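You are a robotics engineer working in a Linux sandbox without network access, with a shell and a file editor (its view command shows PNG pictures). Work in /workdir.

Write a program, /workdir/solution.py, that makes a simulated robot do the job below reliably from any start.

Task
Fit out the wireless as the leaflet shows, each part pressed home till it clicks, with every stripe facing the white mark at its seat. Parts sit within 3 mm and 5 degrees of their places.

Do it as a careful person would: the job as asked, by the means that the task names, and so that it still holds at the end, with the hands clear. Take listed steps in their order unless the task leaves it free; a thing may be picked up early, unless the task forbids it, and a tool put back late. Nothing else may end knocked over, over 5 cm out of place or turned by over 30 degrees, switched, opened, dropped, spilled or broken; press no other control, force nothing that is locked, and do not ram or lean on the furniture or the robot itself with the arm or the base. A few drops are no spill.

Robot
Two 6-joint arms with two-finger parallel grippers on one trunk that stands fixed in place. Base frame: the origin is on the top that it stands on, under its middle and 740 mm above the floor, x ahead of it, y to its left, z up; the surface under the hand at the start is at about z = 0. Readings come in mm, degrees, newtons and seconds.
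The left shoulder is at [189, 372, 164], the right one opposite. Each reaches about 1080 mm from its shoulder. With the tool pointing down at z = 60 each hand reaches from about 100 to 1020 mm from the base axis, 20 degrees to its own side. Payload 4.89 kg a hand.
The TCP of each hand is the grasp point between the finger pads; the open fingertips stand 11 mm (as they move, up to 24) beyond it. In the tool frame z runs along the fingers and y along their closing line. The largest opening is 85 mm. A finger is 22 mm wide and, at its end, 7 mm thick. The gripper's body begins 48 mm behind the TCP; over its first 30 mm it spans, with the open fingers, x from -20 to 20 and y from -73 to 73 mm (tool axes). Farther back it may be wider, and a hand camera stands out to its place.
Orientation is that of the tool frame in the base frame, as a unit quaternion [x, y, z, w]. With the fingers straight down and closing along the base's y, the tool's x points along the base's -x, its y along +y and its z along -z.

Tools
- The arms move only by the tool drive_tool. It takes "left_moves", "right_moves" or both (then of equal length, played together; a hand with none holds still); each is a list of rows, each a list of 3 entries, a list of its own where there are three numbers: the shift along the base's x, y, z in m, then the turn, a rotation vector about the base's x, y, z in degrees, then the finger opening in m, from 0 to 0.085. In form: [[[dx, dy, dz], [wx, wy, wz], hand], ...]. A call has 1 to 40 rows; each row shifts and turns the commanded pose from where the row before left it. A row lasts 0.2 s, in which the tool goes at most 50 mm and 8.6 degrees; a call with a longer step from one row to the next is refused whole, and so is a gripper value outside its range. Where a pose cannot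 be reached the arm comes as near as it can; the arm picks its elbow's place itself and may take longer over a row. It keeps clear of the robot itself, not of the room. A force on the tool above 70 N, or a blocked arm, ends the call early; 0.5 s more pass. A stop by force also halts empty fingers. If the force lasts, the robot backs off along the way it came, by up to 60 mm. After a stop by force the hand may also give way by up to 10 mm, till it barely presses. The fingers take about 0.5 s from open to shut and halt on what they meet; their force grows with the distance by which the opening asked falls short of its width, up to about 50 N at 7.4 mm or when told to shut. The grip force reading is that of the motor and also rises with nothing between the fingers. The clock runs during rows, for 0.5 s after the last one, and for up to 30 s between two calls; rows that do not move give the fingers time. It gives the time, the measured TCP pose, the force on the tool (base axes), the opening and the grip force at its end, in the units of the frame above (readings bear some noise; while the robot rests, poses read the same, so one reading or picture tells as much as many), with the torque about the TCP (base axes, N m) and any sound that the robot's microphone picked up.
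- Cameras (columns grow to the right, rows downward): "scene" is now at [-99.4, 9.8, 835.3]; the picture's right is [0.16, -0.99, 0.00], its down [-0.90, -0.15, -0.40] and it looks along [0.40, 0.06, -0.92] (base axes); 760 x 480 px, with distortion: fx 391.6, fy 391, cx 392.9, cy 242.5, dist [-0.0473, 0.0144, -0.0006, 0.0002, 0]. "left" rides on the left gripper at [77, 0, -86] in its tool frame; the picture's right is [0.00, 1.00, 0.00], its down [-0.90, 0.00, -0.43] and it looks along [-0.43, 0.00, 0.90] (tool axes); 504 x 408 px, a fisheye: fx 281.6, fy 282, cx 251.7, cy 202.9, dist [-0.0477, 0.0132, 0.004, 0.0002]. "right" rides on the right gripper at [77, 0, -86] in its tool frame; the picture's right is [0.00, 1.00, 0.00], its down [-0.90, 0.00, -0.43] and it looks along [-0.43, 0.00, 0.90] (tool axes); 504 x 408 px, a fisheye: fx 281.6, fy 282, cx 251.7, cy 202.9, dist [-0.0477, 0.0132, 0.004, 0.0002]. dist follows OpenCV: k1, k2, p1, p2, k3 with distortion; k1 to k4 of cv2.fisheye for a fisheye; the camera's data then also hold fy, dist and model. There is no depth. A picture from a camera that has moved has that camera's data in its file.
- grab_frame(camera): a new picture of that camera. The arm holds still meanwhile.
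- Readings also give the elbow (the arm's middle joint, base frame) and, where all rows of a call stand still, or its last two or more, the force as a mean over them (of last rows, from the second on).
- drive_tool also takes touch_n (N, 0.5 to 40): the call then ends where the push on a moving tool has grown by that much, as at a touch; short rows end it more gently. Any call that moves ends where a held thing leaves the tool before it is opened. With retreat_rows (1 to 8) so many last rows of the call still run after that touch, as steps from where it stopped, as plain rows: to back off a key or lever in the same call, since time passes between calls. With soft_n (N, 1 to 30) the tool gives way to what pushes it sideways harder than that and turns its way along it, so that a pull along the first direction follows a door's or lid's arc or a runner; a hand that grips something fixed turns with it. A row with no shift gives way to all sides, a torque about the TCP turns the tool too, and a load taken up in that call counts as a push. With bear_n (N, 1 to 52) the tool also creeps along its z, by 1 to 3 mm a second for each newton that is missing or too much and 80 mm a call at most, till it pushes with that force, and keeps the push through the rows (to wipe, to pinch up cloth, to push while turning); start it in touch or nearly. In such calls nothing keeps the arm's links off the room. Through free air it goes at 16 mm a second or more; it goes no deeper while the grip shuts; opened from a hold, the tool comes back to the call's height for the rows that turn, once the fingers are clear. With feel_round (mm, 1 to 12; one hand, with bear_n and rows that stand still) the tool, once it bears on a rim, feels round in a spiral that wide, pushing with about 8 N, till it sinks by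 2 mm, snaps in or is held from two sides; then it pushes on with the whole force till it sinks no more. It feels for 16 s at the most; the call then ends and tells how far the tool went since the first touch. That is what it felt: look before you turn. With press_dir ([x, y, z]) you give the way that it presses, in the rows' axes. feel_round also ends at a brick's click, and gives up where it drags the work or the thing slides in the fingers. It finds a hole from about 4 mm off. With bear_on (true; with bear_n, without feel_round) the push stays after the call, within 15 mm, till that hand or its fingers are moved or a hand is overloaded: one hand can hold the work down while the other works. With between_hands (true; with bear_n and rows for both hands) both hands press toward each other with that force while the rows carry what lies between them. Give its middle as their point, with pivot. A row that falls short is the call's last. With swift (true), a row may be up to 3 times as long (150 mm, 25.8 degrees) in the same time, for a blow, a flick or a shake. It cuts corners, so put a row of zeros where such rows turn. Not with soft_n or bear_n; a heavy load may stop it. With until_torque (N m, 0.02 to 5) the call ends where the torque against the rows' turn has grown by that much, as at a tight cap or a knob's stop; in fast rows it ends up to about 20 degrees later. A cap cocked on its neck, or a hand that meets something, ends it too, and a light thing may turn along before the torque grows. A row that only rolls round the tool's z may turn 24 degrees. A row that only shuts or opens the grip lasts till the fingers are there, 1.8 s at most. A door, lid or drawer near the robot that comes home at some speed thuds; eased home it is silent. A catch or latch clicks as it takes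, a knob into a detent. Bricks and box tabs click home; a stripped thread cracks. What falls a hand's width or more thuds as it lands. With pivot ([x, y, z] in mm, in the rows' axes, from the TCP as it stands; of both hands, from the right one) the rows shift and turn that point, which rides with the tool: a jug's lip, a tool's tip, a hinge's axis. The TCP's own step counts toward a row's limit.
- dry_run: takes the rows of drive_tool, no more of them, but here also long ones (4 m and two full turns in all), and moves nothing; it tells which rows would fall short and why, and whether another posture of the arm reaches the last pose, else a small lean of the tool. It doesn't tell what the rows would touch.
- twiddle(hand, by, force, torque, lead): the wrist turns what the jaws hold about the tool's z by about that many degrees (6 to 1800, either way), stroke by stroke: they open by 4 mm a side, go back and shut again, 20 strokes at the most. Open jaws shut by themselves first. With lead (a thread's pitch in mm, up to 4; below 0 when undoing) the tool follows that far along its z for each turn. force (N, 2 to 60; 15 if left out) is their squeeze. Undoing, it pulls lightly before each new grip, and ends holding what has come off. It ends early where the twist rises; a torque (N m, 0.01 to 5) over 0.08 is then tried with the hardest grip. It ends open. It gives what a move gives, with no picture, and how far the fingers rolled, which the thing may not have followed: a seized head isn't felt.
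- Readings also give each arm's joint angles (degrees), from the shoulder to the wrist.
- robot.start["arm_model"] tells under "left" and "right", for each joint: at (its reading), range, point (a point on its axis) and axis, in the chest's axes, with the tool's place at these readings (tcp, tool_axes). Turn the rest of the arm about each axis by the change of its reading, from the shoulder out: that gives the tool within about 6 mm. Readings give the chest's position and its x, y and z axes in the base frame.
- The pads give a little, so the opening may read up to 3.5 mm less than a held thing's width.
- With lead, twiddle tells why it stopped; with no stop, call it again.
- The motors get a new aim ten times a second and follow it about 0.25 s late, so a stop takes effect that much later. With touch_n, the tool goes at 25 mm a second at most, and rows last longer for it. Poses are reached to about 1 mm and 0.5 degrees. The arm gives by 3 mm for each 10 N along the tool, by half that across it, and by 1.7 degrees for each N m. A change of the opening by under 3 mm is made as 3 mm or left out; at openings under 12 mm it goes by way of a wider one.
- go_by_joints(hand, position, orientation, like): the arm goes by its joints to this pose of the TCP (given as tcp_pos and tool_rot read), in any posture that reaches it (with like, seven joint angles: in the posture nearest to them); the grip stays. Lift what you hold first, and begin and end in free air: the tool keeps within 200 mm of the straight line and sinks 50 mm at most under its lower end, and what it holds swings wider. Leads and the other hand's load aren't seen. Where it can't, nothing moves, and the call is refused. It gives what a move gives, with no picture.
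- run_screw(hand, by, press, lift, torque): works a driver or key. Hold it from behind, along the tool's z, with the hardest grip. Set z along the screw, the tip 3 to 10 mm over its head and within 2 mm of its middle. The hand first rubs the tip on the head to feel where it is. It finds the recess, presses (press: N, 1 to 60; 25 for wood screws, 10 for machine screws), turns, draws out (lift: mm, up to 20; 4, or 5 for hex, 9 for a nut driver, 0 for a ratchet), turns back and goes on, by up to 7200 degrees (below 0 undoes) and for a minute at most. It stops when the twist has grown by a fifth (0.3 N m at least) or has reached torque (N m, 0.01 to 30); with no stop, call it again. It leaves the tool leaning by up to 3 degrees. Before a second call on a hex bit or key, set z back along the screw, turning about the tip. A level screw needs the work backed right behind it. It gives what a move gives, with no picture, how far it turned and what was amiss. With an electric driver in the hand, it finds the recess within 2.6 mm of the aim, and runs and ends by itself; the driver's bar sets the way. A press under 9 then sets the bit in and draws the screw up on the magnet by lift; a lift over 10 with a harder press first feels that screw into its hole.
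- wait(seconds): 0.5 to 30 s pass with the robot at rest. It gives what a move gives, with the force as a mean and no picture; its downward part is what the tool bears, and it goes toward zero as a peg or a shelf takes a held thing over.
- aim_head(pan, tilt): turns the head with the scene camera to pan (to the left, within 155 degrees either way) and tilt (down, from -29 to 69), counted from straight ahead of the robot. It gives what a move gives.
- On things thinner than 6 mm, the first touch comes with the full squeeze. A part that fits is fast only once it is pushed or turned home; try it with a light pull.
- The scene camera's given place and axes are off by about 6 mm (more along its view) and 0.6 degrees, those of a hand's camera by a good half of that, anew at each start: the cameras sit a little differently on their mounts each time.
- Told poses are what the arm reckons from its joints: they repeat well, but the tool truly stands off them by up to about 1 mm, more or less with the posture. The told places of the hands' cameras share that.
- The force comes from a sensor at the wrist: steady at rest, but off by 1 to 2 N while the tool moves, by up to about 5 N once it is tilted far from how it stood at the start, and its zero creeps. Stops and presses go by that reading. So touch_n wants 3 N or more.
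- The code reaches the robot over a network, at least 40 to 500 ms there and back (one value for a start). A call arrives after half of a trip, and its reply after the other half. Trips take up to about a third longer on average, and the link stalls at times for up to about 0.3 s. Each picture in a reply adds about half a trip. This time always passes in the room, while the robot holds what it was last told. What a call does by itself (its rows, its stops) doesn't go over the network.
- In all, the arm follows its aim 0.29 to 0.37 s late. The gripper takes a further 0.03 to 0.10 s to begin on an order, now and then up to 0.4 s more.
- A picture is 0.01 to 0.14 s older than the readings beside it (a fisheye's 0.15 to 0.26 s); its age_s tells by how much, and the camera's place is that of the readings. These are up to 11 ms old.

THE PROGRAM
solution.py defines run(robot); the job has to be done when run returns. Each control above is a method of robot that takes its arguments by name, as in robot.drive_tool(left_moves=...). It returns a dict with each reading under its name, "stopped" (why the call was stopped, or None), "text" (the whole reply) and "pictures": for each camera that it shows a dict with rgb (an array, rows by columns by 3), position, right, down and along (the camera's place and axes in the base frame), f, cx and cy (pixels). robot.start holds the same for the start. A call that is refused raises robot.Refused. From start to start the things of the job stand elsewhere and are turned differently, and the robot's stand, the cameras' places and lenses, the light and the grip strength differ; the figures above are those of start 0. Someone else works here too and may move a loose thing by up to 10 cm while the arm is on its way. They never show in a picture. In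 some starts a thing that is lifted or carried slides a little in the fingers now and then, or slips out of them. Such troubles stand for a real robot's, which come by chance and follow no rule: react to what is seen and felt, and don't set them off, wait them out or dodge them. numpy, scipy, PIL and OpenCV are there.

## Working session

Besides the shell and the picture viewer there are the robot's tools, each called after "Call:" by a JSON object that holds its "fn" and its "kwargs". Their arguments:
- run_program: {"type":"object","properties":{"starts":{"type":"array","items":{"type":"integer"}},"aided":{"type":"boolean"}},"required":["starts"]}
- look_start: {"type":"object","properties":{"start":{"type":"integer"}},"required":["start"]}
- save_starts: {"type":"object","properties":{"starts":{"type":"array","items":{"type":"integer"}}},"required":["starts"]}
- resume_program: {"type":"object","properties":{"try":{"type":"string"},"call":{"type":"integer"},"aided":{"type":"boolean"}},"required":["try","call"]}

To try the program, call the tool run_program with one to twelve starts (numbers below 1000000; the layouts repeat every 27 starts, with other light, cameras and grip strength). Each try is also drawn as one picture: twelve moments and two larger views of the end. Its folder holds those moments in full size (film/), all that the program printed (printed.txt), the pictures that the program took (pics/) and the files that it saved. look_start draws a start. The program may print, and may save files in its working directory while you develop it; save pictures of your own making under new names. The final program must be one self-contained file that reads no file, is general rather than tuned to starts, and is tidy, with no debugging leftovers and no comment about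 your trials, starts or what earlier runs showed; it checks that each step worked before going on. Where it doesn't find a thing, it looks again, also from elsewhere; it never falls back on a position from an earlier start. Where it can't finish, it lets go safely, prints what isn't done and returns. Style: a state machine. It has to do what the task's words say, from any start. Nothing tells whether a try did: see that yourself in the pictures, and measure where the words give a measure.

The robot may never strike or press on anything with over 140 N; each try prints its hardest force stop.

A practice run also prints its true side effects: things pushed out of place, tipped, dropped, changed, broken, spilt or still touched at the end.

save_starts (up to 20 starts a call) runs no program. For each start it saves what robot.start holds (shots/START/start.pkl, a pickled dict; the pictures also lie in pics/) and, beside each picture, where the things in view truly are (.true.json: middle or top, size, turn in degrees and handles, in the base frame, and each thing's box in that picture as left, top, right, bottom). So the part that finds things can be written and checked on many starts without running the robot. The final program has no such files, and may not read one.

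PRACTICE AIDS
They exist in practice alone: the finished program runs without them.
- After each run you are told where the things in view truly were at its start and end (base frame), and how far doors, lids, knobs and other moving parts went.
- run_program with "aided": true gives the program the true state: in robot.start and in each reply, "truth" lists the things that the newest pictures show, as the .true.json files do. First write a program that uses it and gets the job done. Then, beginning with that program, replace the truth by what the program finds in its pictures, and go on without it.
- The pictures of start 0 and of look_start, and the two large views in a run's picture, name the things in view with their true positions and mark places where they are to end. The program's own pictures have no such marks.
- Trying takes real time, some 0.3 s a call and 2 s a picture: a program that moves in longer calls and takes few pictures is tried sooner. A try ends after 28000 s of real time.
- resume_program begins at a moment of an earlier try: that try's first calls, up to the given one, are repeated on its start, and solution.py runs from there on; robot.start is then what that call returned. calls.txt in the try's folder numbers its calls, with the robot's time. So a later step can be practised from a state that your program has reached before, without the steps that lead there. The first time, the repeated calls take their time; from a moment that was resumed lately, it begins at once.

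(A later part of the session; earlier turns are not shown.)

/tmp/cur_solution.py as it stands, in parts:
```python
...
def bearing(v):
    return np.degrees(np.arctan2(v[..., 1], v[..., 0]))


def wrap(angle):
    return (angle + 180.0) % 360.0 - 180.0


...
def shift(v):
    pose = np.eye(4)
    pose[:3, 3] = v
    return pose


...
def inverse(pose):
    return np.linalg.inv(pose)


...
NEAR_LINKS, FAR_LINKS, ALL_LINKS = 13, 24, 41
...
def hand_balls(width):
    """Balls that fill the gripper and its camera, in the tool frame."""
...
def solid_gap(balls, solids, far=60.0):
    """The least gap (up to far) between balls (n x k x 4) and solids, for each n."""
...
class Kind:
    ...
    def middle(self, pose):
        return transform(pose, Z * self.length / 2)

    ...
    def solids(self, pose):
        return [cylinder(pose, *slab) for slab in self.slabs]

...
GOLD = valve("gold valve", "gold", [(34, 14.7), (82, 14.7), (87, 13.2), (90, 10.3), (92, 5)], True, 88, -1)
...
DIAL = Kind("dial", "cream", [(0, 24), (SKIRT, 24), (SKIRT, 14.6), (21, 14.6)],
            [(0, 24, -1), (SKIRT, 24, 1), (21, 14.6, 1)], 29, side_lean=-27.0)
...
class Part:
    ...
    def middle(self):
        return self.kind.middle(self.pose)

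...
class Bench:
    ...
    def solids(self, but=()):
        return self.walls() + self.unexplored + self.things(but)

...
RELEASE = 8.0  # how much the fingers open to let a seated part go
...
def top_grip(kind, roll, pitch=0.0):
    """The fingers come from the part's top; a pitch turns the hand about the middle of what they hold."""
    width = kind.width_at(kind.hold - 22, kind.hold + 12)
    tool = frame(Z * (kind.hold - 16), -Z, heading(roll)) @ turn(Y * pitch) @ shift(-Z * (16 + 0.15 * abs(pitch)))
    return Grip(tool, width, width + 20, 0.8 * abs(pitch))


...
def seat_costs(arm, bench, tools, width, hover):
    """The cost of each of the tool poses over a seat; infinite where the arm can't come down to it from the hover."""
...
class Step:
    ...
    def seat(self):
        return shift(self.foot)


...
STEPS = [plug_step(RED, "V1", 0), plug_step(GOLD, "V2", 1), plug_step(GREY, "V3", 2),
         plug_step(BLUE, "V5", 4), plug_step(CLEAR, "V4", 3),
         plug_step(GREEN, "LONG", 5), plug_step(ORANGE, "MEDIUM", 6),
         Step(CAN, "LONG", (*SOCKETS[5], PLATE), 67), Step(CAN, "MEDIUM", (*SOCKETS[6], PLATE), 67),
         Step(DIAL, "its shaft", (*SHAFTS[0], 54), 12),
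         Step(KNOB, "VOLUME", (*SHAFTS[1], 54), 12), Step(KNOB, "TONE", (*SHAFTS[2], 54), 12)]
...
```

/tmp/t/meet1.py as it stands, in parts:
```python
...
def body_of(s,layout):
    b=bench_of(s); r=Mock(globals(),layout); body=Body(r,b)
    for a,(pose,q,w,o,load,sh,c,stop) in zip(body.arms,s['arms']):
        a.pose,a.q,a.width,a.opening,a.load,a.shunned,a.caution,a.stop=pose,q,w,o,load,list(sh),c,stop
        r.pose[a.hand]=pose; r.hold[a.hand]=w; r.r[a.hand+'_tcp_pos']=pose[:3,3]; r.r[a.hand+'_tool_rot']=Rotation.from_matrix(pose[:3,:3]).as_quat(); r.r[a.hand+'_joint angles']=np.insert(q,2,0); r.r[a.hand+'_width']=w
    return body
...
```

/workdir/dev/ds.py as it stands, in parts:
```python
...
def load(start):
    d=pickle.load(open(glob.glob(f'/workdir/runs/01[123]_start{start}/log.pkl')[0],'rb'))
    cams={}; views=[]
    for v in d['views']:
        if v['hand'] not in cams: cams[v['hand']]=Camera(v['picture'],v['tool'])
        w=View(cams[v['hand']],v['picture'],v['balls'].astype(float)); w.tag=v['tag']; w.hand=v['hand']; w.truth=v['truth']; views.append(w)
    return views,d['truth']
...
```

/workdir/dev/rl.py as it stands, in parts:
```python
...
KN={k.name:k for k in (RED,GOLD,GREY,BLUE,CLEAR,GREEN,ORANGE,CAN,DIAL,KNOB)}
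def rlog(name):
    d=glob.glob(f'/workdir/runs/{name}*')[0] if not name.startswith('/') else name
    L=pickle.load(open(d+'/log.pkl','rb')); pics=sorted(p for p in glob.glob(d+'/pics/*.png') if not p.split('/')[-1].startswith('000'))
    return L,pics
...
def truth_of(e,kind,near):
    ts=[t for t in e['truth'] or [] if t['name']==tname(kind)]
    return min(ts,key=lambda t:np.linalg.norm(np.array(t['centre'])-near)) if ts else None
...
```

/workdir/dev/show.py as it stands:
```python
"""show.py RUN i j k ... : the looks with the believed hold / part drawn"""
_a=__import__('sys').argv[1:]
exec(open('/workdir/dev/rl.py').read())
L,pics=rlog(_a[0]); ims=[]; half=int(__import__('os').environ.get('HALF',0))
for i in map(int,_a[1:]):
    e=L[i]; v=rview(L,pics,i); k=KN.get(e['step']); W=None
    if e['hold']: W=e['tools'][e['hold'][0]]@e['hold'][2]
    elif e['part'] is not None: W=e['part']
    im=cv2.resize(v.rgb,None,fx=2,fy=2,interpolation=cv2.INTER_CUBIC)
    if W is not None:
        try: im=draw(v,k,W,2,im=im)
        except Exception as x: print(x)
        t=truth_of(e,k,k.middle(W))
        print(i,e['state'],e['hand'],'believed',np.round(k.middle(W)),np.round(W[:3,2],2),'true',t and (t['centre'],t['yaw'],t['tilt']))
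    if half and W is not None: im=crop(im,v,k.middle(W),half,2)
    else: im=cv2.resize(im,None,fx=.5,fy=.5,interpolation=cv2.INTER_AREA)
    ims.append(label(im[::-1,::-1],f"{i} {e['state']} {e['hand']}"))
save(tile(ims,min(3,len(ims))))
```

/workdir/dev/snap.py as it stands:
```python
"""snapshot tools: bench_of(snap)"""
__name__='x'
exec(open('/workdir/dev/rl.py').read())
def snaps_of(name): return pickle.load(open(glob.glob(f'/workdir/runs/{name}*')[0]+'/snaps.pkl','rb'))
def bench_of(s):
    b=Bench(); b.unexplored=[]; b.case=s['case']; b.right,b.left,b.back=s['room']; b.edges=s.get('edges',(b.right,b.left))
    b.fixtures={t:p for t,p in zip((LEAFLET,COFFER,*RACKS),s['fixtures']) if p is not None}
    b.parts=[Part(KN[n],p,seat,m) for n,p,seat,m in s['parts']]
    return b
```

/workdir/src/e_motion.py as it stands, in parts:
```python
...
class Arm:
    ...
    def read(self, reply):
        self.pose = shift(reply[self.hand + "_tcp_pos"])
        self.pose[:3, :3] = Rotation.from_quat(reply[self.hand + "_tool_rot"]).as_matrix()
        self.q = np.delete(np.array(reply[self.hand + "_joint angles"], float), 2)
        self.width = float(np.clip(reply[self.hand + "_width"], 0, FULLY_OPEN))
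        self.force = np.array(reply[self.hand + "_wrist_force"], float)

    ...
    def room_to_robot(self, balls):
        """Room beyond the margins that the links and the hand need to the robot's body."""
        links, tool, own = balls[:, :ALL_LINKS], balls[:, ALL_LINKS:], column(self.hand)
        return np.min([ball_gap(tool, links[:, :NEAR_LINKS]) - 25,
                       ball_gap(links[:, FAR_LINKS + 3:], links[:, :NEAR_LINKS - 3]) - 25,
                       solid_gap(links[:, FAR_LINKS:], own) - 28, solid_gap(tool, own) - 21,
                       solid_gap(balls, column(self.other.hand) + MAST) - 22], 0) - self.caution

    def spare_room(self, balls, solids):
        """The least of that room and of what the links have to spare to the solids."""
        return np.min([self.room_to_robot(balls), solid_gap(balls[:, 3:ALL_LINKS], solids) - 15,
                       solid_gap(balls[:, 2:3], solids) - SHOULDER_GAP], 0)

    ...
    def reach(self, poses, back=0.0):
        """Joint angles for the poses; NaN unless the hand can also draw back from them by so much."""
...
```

```bash
cd /workdir && sed -n '/next_step dial/,/next_step knob/p' runs/029_start87/trace.txt | cut -c1-200; echo; sed -n '/next_step gold/,/next_step grey/p' runs/029_start82/trace.txt | cut -c1-260; HALF=100 python3 dev/show.py 029_start87 119 120 121 129 130 139 140 149 150 159 160 161
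```

```text
[1106s cpu62 #119] next_step dial
[1106s cpu62 #119] approach 
[1112s cpu62 #120] grasp 
  refit 0.5
[1122s cpu62 #121] come_over_seat 
[1122s cpu62 #121] lay_down 
[1134s cpu63 #121] approach 
[1134s cpu63 #121] search 
fallen [410.  75.  11.] 0.7 -> [411.  75.  12.] 0.55 5
[1188s cpu79 #128] approach 
[1200s cpu79 #129] grasp 
[1200s cpu79 #129] approach 
[1205s cpu80 #130] grasp 
  refit 0.56
[1214s cpu80 #131] come_over_seat 
[1214s cpu80 #131] lay_down 
[1224s cpu80 #131] approach 
[1224s cpu80 #131] search 
fallen [411.  75.  12.] 0.72 -> [410.  75.  11.] 0.68 1
[1273s cpu97 #138] approach 
[1291s cpu97 #139] grasp 
[1291s cpu97 #139] approach 
[1296s cpu98 #140] grasp 
  refit 0.6
[1305s cpu98 #141] come_over_seat 
[1305s cpu98 #141] lay_down 
[1314s cpu98 #141] approach 
[1314s cpu98 #141] search 
fallen [410.  75.  12.] 0.71 -> [409.  75.  11.] 0.68 2
[1363s cpu115 #148] approach 
[1381s cpu115 #149] grasp 
[1381s cpu115 #149] approach 
[1385s cpu116 #150] grasp 
  refit 0.57
[1395s cpu116 #151] come_over_seat 
[1395s cpu116 #151] lay_down 
[1404s cpu116 #151] approach 
[1404s cpu116 #151] search 
fallen [410.  75.  12.] 0.73 -> [409.  76.  11.] 0.61 3
[1453s cpu133 #158] approach 
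[1472s cpu133 #159] grasp 
grasp: the dial is seen at another place each time
[1472s cpu133 #159] recover 
[1473s cpu133 #159] approach 
[1477s cpu134 #160] grasp 
  refit 0.58
[1487s cpu134 #161] come_over_seat 
[1495s cpu134 #162] lower 
touch at 11.6 [ 1.8  1.5 -0.2] 
touch at 10.7 [ 1.5  0.3 -0.4] 
[1506s cpu134 #163] feel_round 
   TEXT stopped in row 3 (right hand): it sank and bears again, or is held from two sides; the commanded pose is now the measured one ["right joints allow a turn about the tool's z of: [300.0, -40.0]"
felt 2.1 [1.8 0.7] 
[1509s cpu134 #163] align 
[1510s cpu134 #163] turn_dial 
skirt 2.8 [-0.6 -0.3  0.4] 
  refit 0.67
align -1.2
  refit 0.74
align 0.0
[1517s cpu135 #165] press 
  push -0.1 [-2.9 -1.  12. ] 
  push -1.1 [-6.3 -3.2 21.8] snap
[1525s cpu135 #165] inspect 
inspect dial 0.98 [ 0.3 -0.7  4.2] 0.1
   TRUTH [-0.3 -0.   0.5] yaw 0.0 tilt 0
[1530s cpu135 #166] plan_ahead 
[1530s cpu135 #166] next_step knob

[256s cpu19 #29] next_step gold valve
[256s cpu19 #29] approach 
[269s cpu23 #30] grasp 
  refit 0.86
[283s cpu26 #31] lay_down 
[296s cpu27 #31] approach 
[299s cpu27 #32] grasp 
  refit 0.72
[311s cpu28 #33] pass_to_top 
  refit 0.76
[334s cpu28 #35] measure 
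  sight 0.98
  sight 0.9
  sight 0.97
  sight 0.93
stripes [[86.74, 0.01], [24.46, 0.57], [141.65, 0.24]] expected 64.0 seen 63.0 1.27
[352s cpu29 #39] come_over_seat 
[352s cpu29 #39] pass_back 
  refit 0.55
[375s cpu31 #41] pass_to_top 
  refit 0.75
[400s cpu32 #43] measure 
  sight 0.99
  sight 0.91
  sight 0.95
  sight 0.94
stripes [[86.07, 0.15], [103.7, 1.25], [118.79, 0.01]] expected 64.0 seen 64.0 1.23
[419s cpu33 #47] come_over_seat 
[427s cpu33 #48] lower 
touch at 1.1 [-1.2  0.8  1.6] 
[439s cpu33 #49] align 
[440s cpu33 #49] centre_key 
   TEXT stopped in row 4 (right hand): the torque grew by the amount asked; the commanded pose is now the measured one ["right joints allow a turn about the tool's z of: [280.0, -60.0]", 'stopped in row 4 (right hand): the torque grew by the amount asked; the 
key 7.5 [0.  0.2 0.1]
   TEXT None ["right joints allow a turn about the tool's z of: [270.0, -80.0]"]
   TEXT None ["right joints allow a turn about the tool's z of: [250.0, -90.0]"]
centre_key: the gold valve's key is not in its keyway
[453s cpu33 #49] recover 
[456s cpu33 #49] lay_down 
[456s cpu33 #49] pass_back 
  refit 0.65
[480s cpu34 #51] pass_to_top 
  refit 0.7
[504s cpu35 #53] measure 
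  sight 0.96
  sight 0.91
  sight 0.96
  sight 0.94
stripes [[55.18, 0.04], [42.33, 1.16], [133.72, 0.03]] expected 60.0 seen 58.8 0.97
[521s cpu37 #57] come_over_seat 
[529s cpu37 #58] lower 
touch at 1.1 [-0.1  0.9  0.8] 
[541s cpu37 #59] align 
[543s cpu37 #59] centre_key 
   TEXT None ["right joints allow a turn about the tool's z of: [320.0, -20.0]"]
   TEXT stopped in row 21 (right hand): the torque grew by the amount asked; the commanded pose is now the measured one ["right joints allow a turn about the tool's z of: [310.0, -30.0]", 'stopped in row 21 (right hand): the torque grew by the amount asked; th
key -16.3 [-0.2 -0.1 -0.3]
keymid -0.6
[552s cpu37 #59] press 
  push -0.2 [-0.9 -0.2  6.6] 
  push -0.5 [-0.7 -1.4 16.6] 
  push -0.6 [-1.6 -1.4 26.8] 
  push -1.6 [-4.  -2.8 34.6] snap
[564s cpu37 #59] inspect 
inspect gold valve 0.94 [ 0.1 -0.5  0.4] -0.1
   TRUTH [-0.3 -0.3  0.5] yaw 0.0 tilt 0
[570s cpu37 #60] plan_ahead 
[570s cpu37 #60] next_step grey valve
119 approach right believed [ 409. -519.   10.] [-0.  0.  1.] true ([409.0, -519.0, 11.0], 33.0, 0)
120 grasp right believed [ 406. -519.   80.] [-0. -0.  1.] true ([407.0, -519.0, 80.0], 34.0, 0)
129 approach right believed [409.  75.  11.] [-0.  0.  1.] true ([412.0, 75.0, 11.0], 60.0, 0)
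130 grasp right believed [409.  75.  80.] [ 0. -0.  1.] true ([410.0, 74.0, 80.0], 61.0, 0)
139 approach right believed [410.  75.  11.] [0. 0. 1.] true ([412.0, 75.0, 11.0], 61.0, 0)
140 grasp right believed [410.  74.  80.] [-0. -0.  1.] true ([410.0, 73.0, 80.0], 61.0, 0)
149 approach right believed [408.  75.  11.] [-0.  0.  1.] true ([411.0, 75.0, 11.0], 60.0, 0)
150 grasp right believed [409.  74.  81.] [0.01 0.   1.  ] true ([410.0, 73.0, 81.0], 62.0, 1)
159 approach right believed [409.  75.  11.] [-0.  0.  1.] true ([411.0, 75.0, 11.0], 60.0, 0)
160 grasp right believed [409.  75.  80.] [-0. -0.  1.] true ([410.0, 75.0, 80.0], 60.0, 0)
161 come_over_seat right believed [ 300. -186.  206.] [0. 0. 1.] true ([299.0, -186.0, 205.0], -91.0, 0)
```

View /workdir/v/a.png

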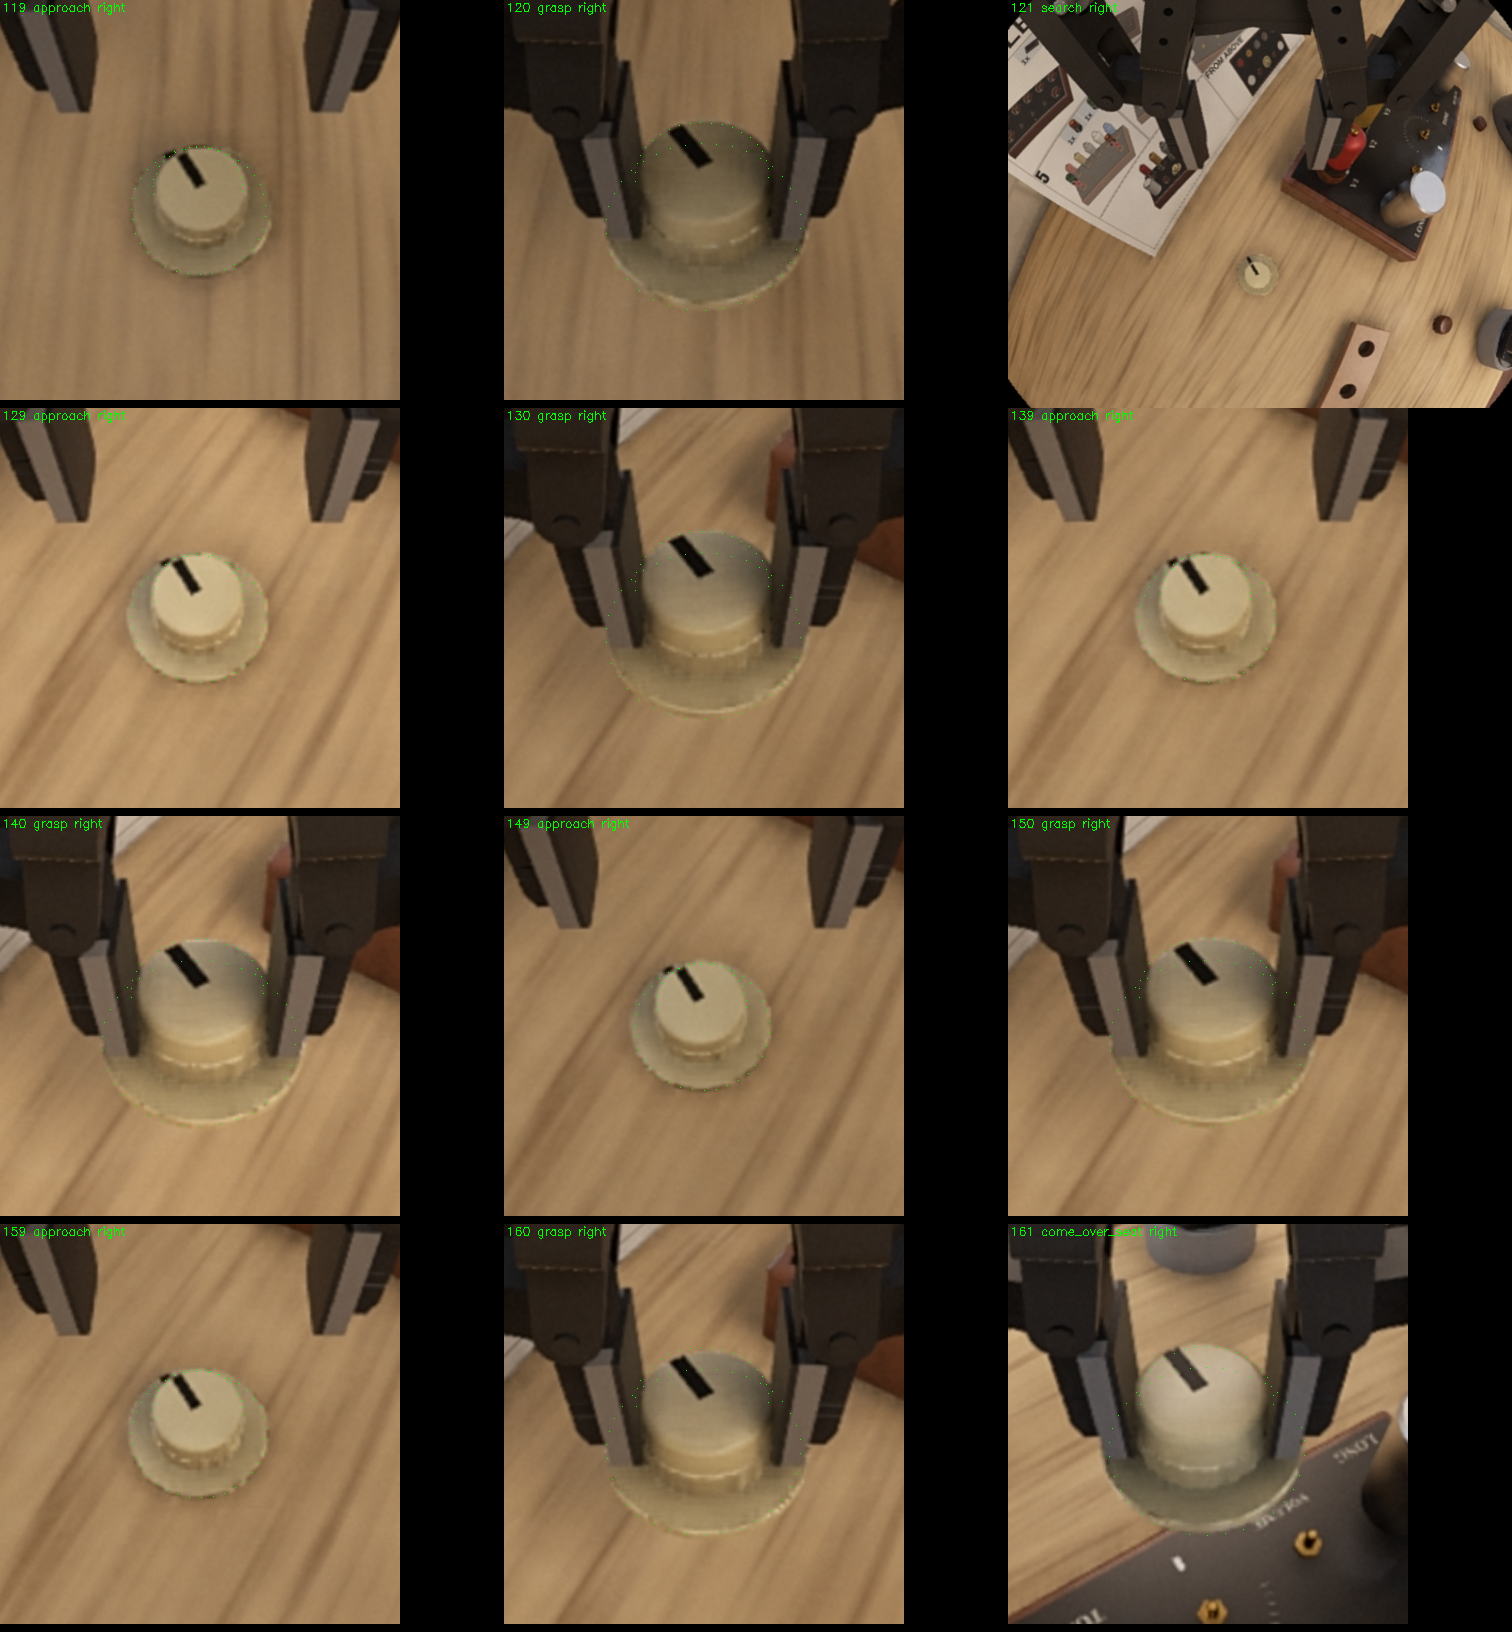

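```bash
cd /workdir && cat > /tmp/t/seat1.py <<'E'
src=open('/tmp/t/meet1.py').read().split("if __name__!='lib'")[0]; exec(src)
S=snaps_of('029_start87'); L,pics=rlog('029_start87'); s=S[-1]; body=body_of(s,6); b=body.bench
step=STEPS[9]; hover=max(p.seat[2,3]+p.kind.length for p in b.parts if p.seat is not None)+32-54
def show(arm,held,width,tag):
    tools=(b.case@step.seat@inverse(held))[None]; solids,hand=b.solids(),hand_balls(width+RELEASE); o=[]
    for h in (0,hover/3,hover):
        q=arm.reach(shift(Z*h)@tools)
        if np.isnan(q[0,0]): o.append('nan'); continue
        balls=arm.balls(q,hand); o.append(np.round([arm.room_to_robot(balls)[0],arm.spare_room(balls,solids)[0],solid_gap(balls[:,ALL_LINKS:],solids)[0]],1).tolist())
    print(tag,arm.hand,np.round(q[0]),o,seat_costs(arm,b,tools,width,hover).round())
for i in (121,131,141,151,161):
    e=[x for x in L[i-1:i+1] if x['hold']][-1]; show(body.right,e['hold'][2],29.2,i); print('    ',np.round(e['hold'][2][:3,3],1),round(bearing(e['hold'][2][:3,0])))
for arm in body.arms:
  for roll in range(0,360,10):
    g=top_grip(DIAL,roll); show(arm,inverse(g.tool),g.width,roll)
E
python3 /tmp/t/seat1.py | grep -v "'nan', 'nan', 'nan'"
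```

```text
121 right [  21.  -24.  127.  103.   90. -128.] [[32.0, 32.0, 2.1], [32.0, 32.0, 43.4], [32.0, 32.0, 60.0]] [1494.]
     [ 0.  0. 29.] 60
131 right [  21.  -24.  127.  103.   90. -128.] [[32.0, 32.0, 2.1], [32.0, 32.0, 43.4], [32.0, 32.0, 60.0]] [1494.]
     [ 0.  0. 29.] 60
141 right [  21.  -24.  127.  103.   90. -128.] [[32.0, 32.0, 2.1], [32.0, 32.0, 43.4], [32.0, 32.0, 60.0]] [1494.]
     [ 0.  0. 29.] 60
151 right [  21.  -24.  127.  103.   90. -128.] [[32.0, 32.0, 2.1], [32.0, 32.0, 43.4], [32.0, 32.0, 60.0]] [1494.]
     [ 0.  0. 29.] 60
161 right [  21.  -25.  127.  102.   90. -126.] [[32.0, 32.0, 2.5], [32.0, 32.0, 43.7], [32.0, 32.0, 60.0]] [1469.]
     [ 0.7 -0.7 29.3] 58
0 left [ 57.  22.  82. 104.  90. 145.] [[32.0, 32.0, 9.6], [32.0, 32.0, 27.4], [32.0, 32.0, 60.0]] [768.]
10 left [ 57.  22.  82. 104.  90. 155.] [[32.0, 32.0, 9.6], [32.0, 32.0, 26.4], [32.0, 32.0, 60.0]] [775.]
20 left [ 57.  22.  82. 104.  90. 165.] [[32.0, 32.0, 9.6], [32.0, 32.0, 27.9], [32.0, 32.0, 60.0]] [782.]
50 left [  57.   22.   82.  104.   90. -165.] [[32.0, 32.0, 3.2], [32.0, 32.0, 43.8], [32.0, 32.0, 60.0]] [1214.]
60 left [  57.   22.   82.  104.   90. -155.] [[32.0, 32.0, 2.1], [32.0, 32.0, 43.4], [32.0, 32.0, 60.0]] [1274.]
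70 left [  57.   22.   82.  104.   90. -145.] [[32.0, 32.0, 6.9], [32.0, 32.0, 43.8], [32.0, 32.0, 60.0]] [973.]
80 left [  57.   22.   82.  104.   90. -135.] [[32.0, 32.0, 4.1], [32.0, 32.0, 43.8], [32.0, 32.0, 60.0]] [1131.]
90 left [  57.   22.   82.  104.   90. -125.] [[32.0, 32.0, 0.7], [32.0, 32.0, 43.8], [32.0, 32.0, 60.0]] [inf]
100 left [  57.   22.   82.  104.   90. -115.] [[32.0, 32.0, 4.1], [32.0, 32.0, 43.8], [32.0, 32.0, 60.0]] [1114.]
110 left [  57.   22.   82.  104.   90. -105.] [[32.0, 32.0, 9.6], [32.0, 32.0, 43.8], [32.0, 32.0, 60.0]] [781.]
120 left [ 57.  22.  82. 104.  90. -95.] [[32.0, 32.0, 9.6], [32.0, 32.0, 41.4], [32.0, 32.0, 60.0]] [774.]
130 left [ 57.  22.  82. 104.  90. -85.] [[32.0, 32.0, 9.6], [32.0, 32.0, 38.7], [32.0, 32.0, 60.0]] [767.]
140 left [ 57.  22.  82. 104.  90. -75.] [[32.0, 32.0, 9.6], [32.0, 32.0, 37.3], [32.0, 32.0, 60.0]] [760.]
150 left [ 57.  22.  82. 104.  90. -65.] [[32.0, 32.0, 9.6], [32.0, 32.0, 31.7], [32.0, 32.0, 60.0]] [754.]
160 left [ 57.  22.  82. 104.  90. -55.] [[32.0, 32.0, 9.6], [32.0, 32.0, 27.9], [32.0, 32.0, 60.0]] [749.]
170 left [ 57.  22.  82. 104.  90. -45.] [[32.0, 32.0, 9.6], [32.0, 32.0, 26.4], [32.0, 32.0, 60.0]] [744.]
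180 left [ 57.  22.  82. 104.  90. -35.] [[32.0, 32.0, 9.6], [32.0, 32.0, 27.4], [32.0, 32.0, 60.0]] [740.]
190 left [ 57.  22.  82. 104.  90. -25.] [[32.0, 32.0, 9.6], [32.0, 32.0, 26.4], [32.0, 32.0, 60.0]] [736.]
200 left [ 57.  22.  82. 104.  90. -15.] [[32.0, 32.0, 9.6], [32.0, 32.0, 27.9], [32.0, 32.0, 60.0]] [733.]
210 left [ 57.  22.  82. 104.  90.  -5.] [[32.0, 32.0, 9.6], [32.0, 32.0, 31.7], [32.0, 32.0, 60.0]] [731.]
220 left [ 57.  22.  82. 104.  90.   5.] [[32.0, 32.0, 9.6], [32.0, 32.0, 37.3], [32.0, 32.0, 60.0]] [729.]
230 left [ 57.  22.  82. 104.  90.  15.] [[32.0, 32.0, 9.6], [32.0, 32.0, 43.8], [32.0, 32.0, 60.0]] [728.]
240 left [ 57.  22.  82. 104.  90.  25.] [[32.0, 32.0, 9.6], [32.0, 32.0, 43.8], [32.0, 32.0, 60.0]] [727.]
250 left [ 57.  22.  82. 104.  90.  35.] [[32.0, 32.0, 9.6], [32.0, 32.0, 43.8], [32.0, 32.0, 60.0]] [727.]
260 left [ 57.  22.  82. 104.  90.  45.] [[32.0, 32.0, 9.6], [32.0, 32.0, 43.8], [32.0, 32.0, 60.0]] [728.]
270 left [ 57.  22.  82. 104.  90.  55.] [[32.0, 32.0, 9.6], [32.0, 32.0, 43.8], [32.0, 32.0, 60.0]] [729.]
280 left [ 57.  22.  82. 104.  90.  65.] [[32.0, 32.0, 9.6], [32.0, 32.0, 43.8], [32.0, 32.0, 60.0]] [731.]
290 left [ 57.  22.  82. 104.  90.  75.] [[32.0, 32.0, 9.6], [32.0, 32.0, 43.8], [32.0, 32.0, 60.0]] [733.]
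300 left [ 57.  22.  82. 104.  90.  85.] [[32.0, 32.0, 9.6], [32.0, 32.0, 41.4], [32.0, 32.0, 60.0]] [737.]
310 left [ 57.  22.  82. 104.  90.  95.] [[32.0, 32.0, 9.6], [32.0, 32.0, 38.7], [32.0, 32.0, 60.0]] [740.]
320 left [ 57.  22.  82. 104.  90. 105.] [[32.0, 32.0, 9.6], [32.0, 32.0, 37.3], [32.0, 32.0, 60.0]] [745.]
330 left [ 57.  22.  82. 104.  90. 115.] [[32.0, 32.0, 9.6], [32.0, 32.0, 31.7], [32.0, 32.0, 60.0]] [750.]
340 left [ 57.  22.  82. 104.  90. 125.] [[32.0, 32.0, 9.6], [32.0, 32.0, 27.9], [32.0, 32.0, 60.0]] [755.]
350 left [ 57.  22.  82. 104.  90. 135.] [[32.0, 32.0, 9.6], [32.0, 32.0, 26.4], [32.0, 32.0, 60.0]] [761.]
0 right [ 21. -24. 127. 103.  90. -68.] [[32.0, 32.0, 9.6], [32.0, 32.0, 27.4], [32.0, 32.0, 60.0]] [986.]
10 right [ 21. -24. 127. 103.  90. -78.] [[32.0, 32.0, 9.6], [32.0, 32.0, 26.4], [32.0, 32.0, 60.0]] [995.]
20 right [ 21. -24. 127. 103.  90. -88.] [[32.0, 32.0, 9.6], [32.0, 32.0, 27.9], [32.0, 32.0, 60.0]] [1004.]
30 right [ 21. -24. 127. 103.  90. -98.] [[32.0, 32.0, 9.6], [32.0, 32.0, 31.7], [32.0, 32.0, 60.0]] [1014.]
40 right [  21.  -24.  127.  103.   90. -108.] [[32.0, 32.0, 9.6], [32.0, 32.0, 37.3], [32.0, 32.0, 60.0]] [1024.]
50 right [  21.  -24.  127.  103.   90. -118.] [[32.0, 32.0, 3.2], [32.0, 32.0, 43.8], [32.0, 32.0, 60.0]] [1414.]
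60 right [  21.  -24.  127.  103.   90. -128.] [[32.0, 32.0, 2.1], [32.0, 32.0, 43.4], [32.0, 32.0, 60.0]] [1494.]
70 right [  21.  -24.  127.  103.   90. -138.] [[32.0, 32.0, 6.9], [32.0, 32.0, 43.8], [32.0, 32.0, 60.0]] [1213.]
80 right [  21.  -24.  127.  103.   90. -148.] [[32.0, 32.0, 4.1], [32.0, 32.0, 43.8], [32.0, 32.0, 60.0]] [1391.]
90 right [  21.  -24.  127.  103.   90. -158.] [[32.0, 32.0, 0.7], [32.0, 32.0, 43.8], [32.0, 32.0, 60.0]] [inf]
100 right [  21.  -24.  127.  103.   90. -168.] [[32.0, 32.0, 4.1], [32.0, 32.0, 43.8], [32.0, 32.0, 60.0]] [1461.]
130 right [ 21. -24. 127. 103.  90. 162.] [[32.0, 32.0, 9.6], [32.0, 32.0, 38.7], [32.0, 32.0, 60.0]] [874.]
140 right [ 21. -24. 127. 103.  90. 152.] [[32.0, 32.0, 9.6], [32.0, 32.0, 37.3], [32.0, 32.0, 60.0]] [874.]
150 right [ 21. -24. 127. 103.  90. 142.] [[32.0, 32.0, 9.6], [32.0, 32.0, 31.7], [32.0, 32.0, 60.0]] [875.]
160 right [ 21. -24. 127. 103.  90. 132.] [[32.0, 32.0, 9.6], [32.0, 32.0, 27.9], [32.0, 32.0, 60.0]] [876.]
170 right [ 21. -24. 127. 103.  90. 122.] [[32.0, 32.0, 9.6], [32.0, 32.0, 26.4], [32.0, 32.0, 60.0]] [878.]
180 right [ 21. -24. 127. 103.  90. 112.] [[32.0, 32.0, 9.6], [32.0, 32.0, 27.4], [32.0, 32.0, 60.0]] [880.]
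190 right [ 21. -24. 127. 103.  90. 102.] [[32.0, 32.0, 9.6], [32.0, 32.0, 26.4], [32.0, 32.0, 60.0]] [882.]
200 right [ 21. -24. 127. 103.  90.  92.] [[32.0, 32.0, 9.6], [32.0, 32.0, 27.9], [32.0, 32.0, 60.0]] [885.]
210 right [ 21. -24. 127. 103.  90.  82.] [[32.0, 32.0, 9.6], [32.0, 32.0, 31.7], [32.0, 32.0, 60.0]] [889.]
220 right [ 21. -24. 127. 103.  90.  72.] [[32.0, 32.0, 9.6], [32.0, 32.0, 37.3], [32.0, 32.0, 60.0]] [893.]
230 right [ 21. -24. 127. 103.  90.  62.] [[32.0, 32.0, 9.6], [32.0, 32.0, 43.8], [32.0, 32.0, 60.0]] [897.]
240 right [ 21. -24. 127. 103.  90.  52.] [[32.0, 32.0, 9.6], [32.0, 32.0, 43.8], [32.0, 32.0, 60.0]] [902.]
250 right [ 21. -24. 127. 103.  90.  42.] [[32.0, 32.0, 9.6], [32.0, 32.0, 43.8], [32.0, 32.0, 60.0]] [907.]
260 right [ 21. -24. 127. 103.  90.  32.] [[32.0, 32.0, 9.6], [32.0, 32.0, 43.8], [32.0, 32.0, 60.0]] [912.]
270 right [ 21. -24. 127. 103.  90.  22.] [[32.0, 32.0, 9.6], [32.0, 32.0, 43.8], [32.0, 32.0, 60.0]] [918.]
280 right [ 21. -24. 127. 103.  90.  12.] [[32.0, 32.0, 9.6], [32.0, 32.0, 43.8], [32.0, 32.0, 60.0]] [924.]
290 right [ 21. -24. 127. 103.  90.   2.] [[32.0, 32.0, 9.6], [32.0, 32.0, 43.8], [32.0, 32.0, 60.0]] [931.]
300 right [ 21. -24. 127. 103.  90.  -8.] [[32.0, 32.0, 9.6], [32.0, 32.0, 41.4], [32.0, 32.0, 60.0]] [938.]
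310 right [ 21. -24. 127. 103.  90. -18.] [[32.0, 32.0, 9.6], [32.0, 32.0, 38.7], [32.0, 32.0, 60.0]] [945.]
320 right [ 21. -24. 127. 103.  90. -28.] [[32.0, 32.0, 9.6], [32.0, 32.0, 37.3], [32.0, 32.0, 60.0]] [953.]
330 right [ 21. -24. 127. 103.  90. -38.] [[32.0, 32.0, 9.6], [32.0, 32.0, 31.7], [32.0, 32.0, 60.0]] [961.]
340 right [ 21. -24. 127. 103.  90. -48.] [[32.0, 32.0, 9.6], [32.0, 32.0, 27.9], [32.0, 32.0, 60.0]] [969.]
350 right [ 21. -24. 127. 103.  90. -58.] [[32.0, 32.0, 9.6], [32.0, 32.0, 26.4], [32.0, 32.0, 60.0]] [977.]
```

```bash
cd /workdir && cat > /tmp/t/key1.py <<'E'
__name__='x'
exec(open('/workdir/dev/rl.py').read())
import os
L,pics=rlog('029_start82')
for i in (43,44,45,46,47,48,49,50,57,58):
    e=L[i]; W=e['tools'][e['hold'][0]]@e['hold'][2]; t=truth_of(e,GOLD,GOLD.middle(W)); print(i,e['state'],np.round(GOLD.middle(W),1),round(bearing(W[:3,0]),1),t and (t['centre'],t['yaw'],t['tilt']))
errs=[]
for d in sorted(glob.glob('/workdir/runs/02[1-9]_start*')):
    if not os.path.exists(d+'/log.pkl'): continue
    L=pickle.load(open(d+'/log.pkl','rb'))
    for i,e in enumerate(L):
        if e['state']=='lower' and e['hold'] and KN[e['hold'][1]].plugs:
            k=KN[e['hold'][1]]; W=e['tools'][e['hold'][0]]@e['hold'][2]; t=truth_of(e,k,k.middle(W))
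            if t: errs.append((abs(wrap(t['yaw']-bearing(W[:3,0]))),d[-11:],i,k.name))
errs.sort(reverse=True); print(len(errs),[(round(a,1),b,c,d) for a,b,c,d in errs[:12]], np.percentile([e[0] for e in errs],[50,90,99]))
E
python3 /tmp/t/key1.py; HALF=110 python3 dev/show.py 029_start82 43 44 45 46 47 48 >/dev/null
```

```text
43 measure [402.8 166.9 154.5] 87.3 ([403.0, 169.0, 153.0], 88.0, 45)
44 measure [402.8 167.  154.7] -149.7 ([402.0, 169.0, 154.0], -150.0, 47)
45 measure [402.9 167.1 154.9] -15.6 ([403.0, 169.0, 154.0], -15.0, 47)
46 measure [402.3 168.5 153.1] -178.6 ([403.0, 169.0, 154.0], -178.0, 46)
47 come_over_seat [269.    8.6 223.6] -27.4 ([270.0, 10.0, 224.0], -19.0, 0)
48 lower [267.6   5.5 126.8] -27.9 ([268.0, 6.0, 127.0], -19.0, 0)
49 pass_back [322.1 166.3 155.1] -75.9 ([323.0, 167.0, 156.0], -64.0, 45)
50 pass_back [322.1 166.3 155.1] -75.9 ([323.0, 167.0, 156.0], -64.0, 45)
57 come_over_seat [267.4   5.4 223.4] -28.0 ([268.0, 6.0, 224.0], -28.0, 0)
58 lower [267.4   5.7 127.1] -27.5 ([268.0, 6.0, 127.0], -27.0, 0)
391 [(np.float64(14.8), '023_start49', 98, 'orange coil'), (np.float64(8.9), '029_start82', 48, 'gold valve'), (np.float64(5.3), '027_start69', 49, 'grey valve'), (np.float64(4.0), '022_start39', 38, 'gold valve'), (np.float64(3.7), '026_start66', 103, 'green coil'), (np.float64(3.4), '021_start32', 94, 'green coil'), (np.float64(2.8), '021_start35', 94, 'orange coil'), (np.float64(2.6), '023_start52', 48, 'grey valve'), (np.float64(2.4), '022_start43', 81, 'green coil'), (np.float64(2.2), '021_start35', 72, 'clear valve'), (np.float64(2.1), '027_start81', 27, 'red valve'), (np.float64(2.0), '026_start62', 98, 'orange coil')] [0.35 1.06 3.69]
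```

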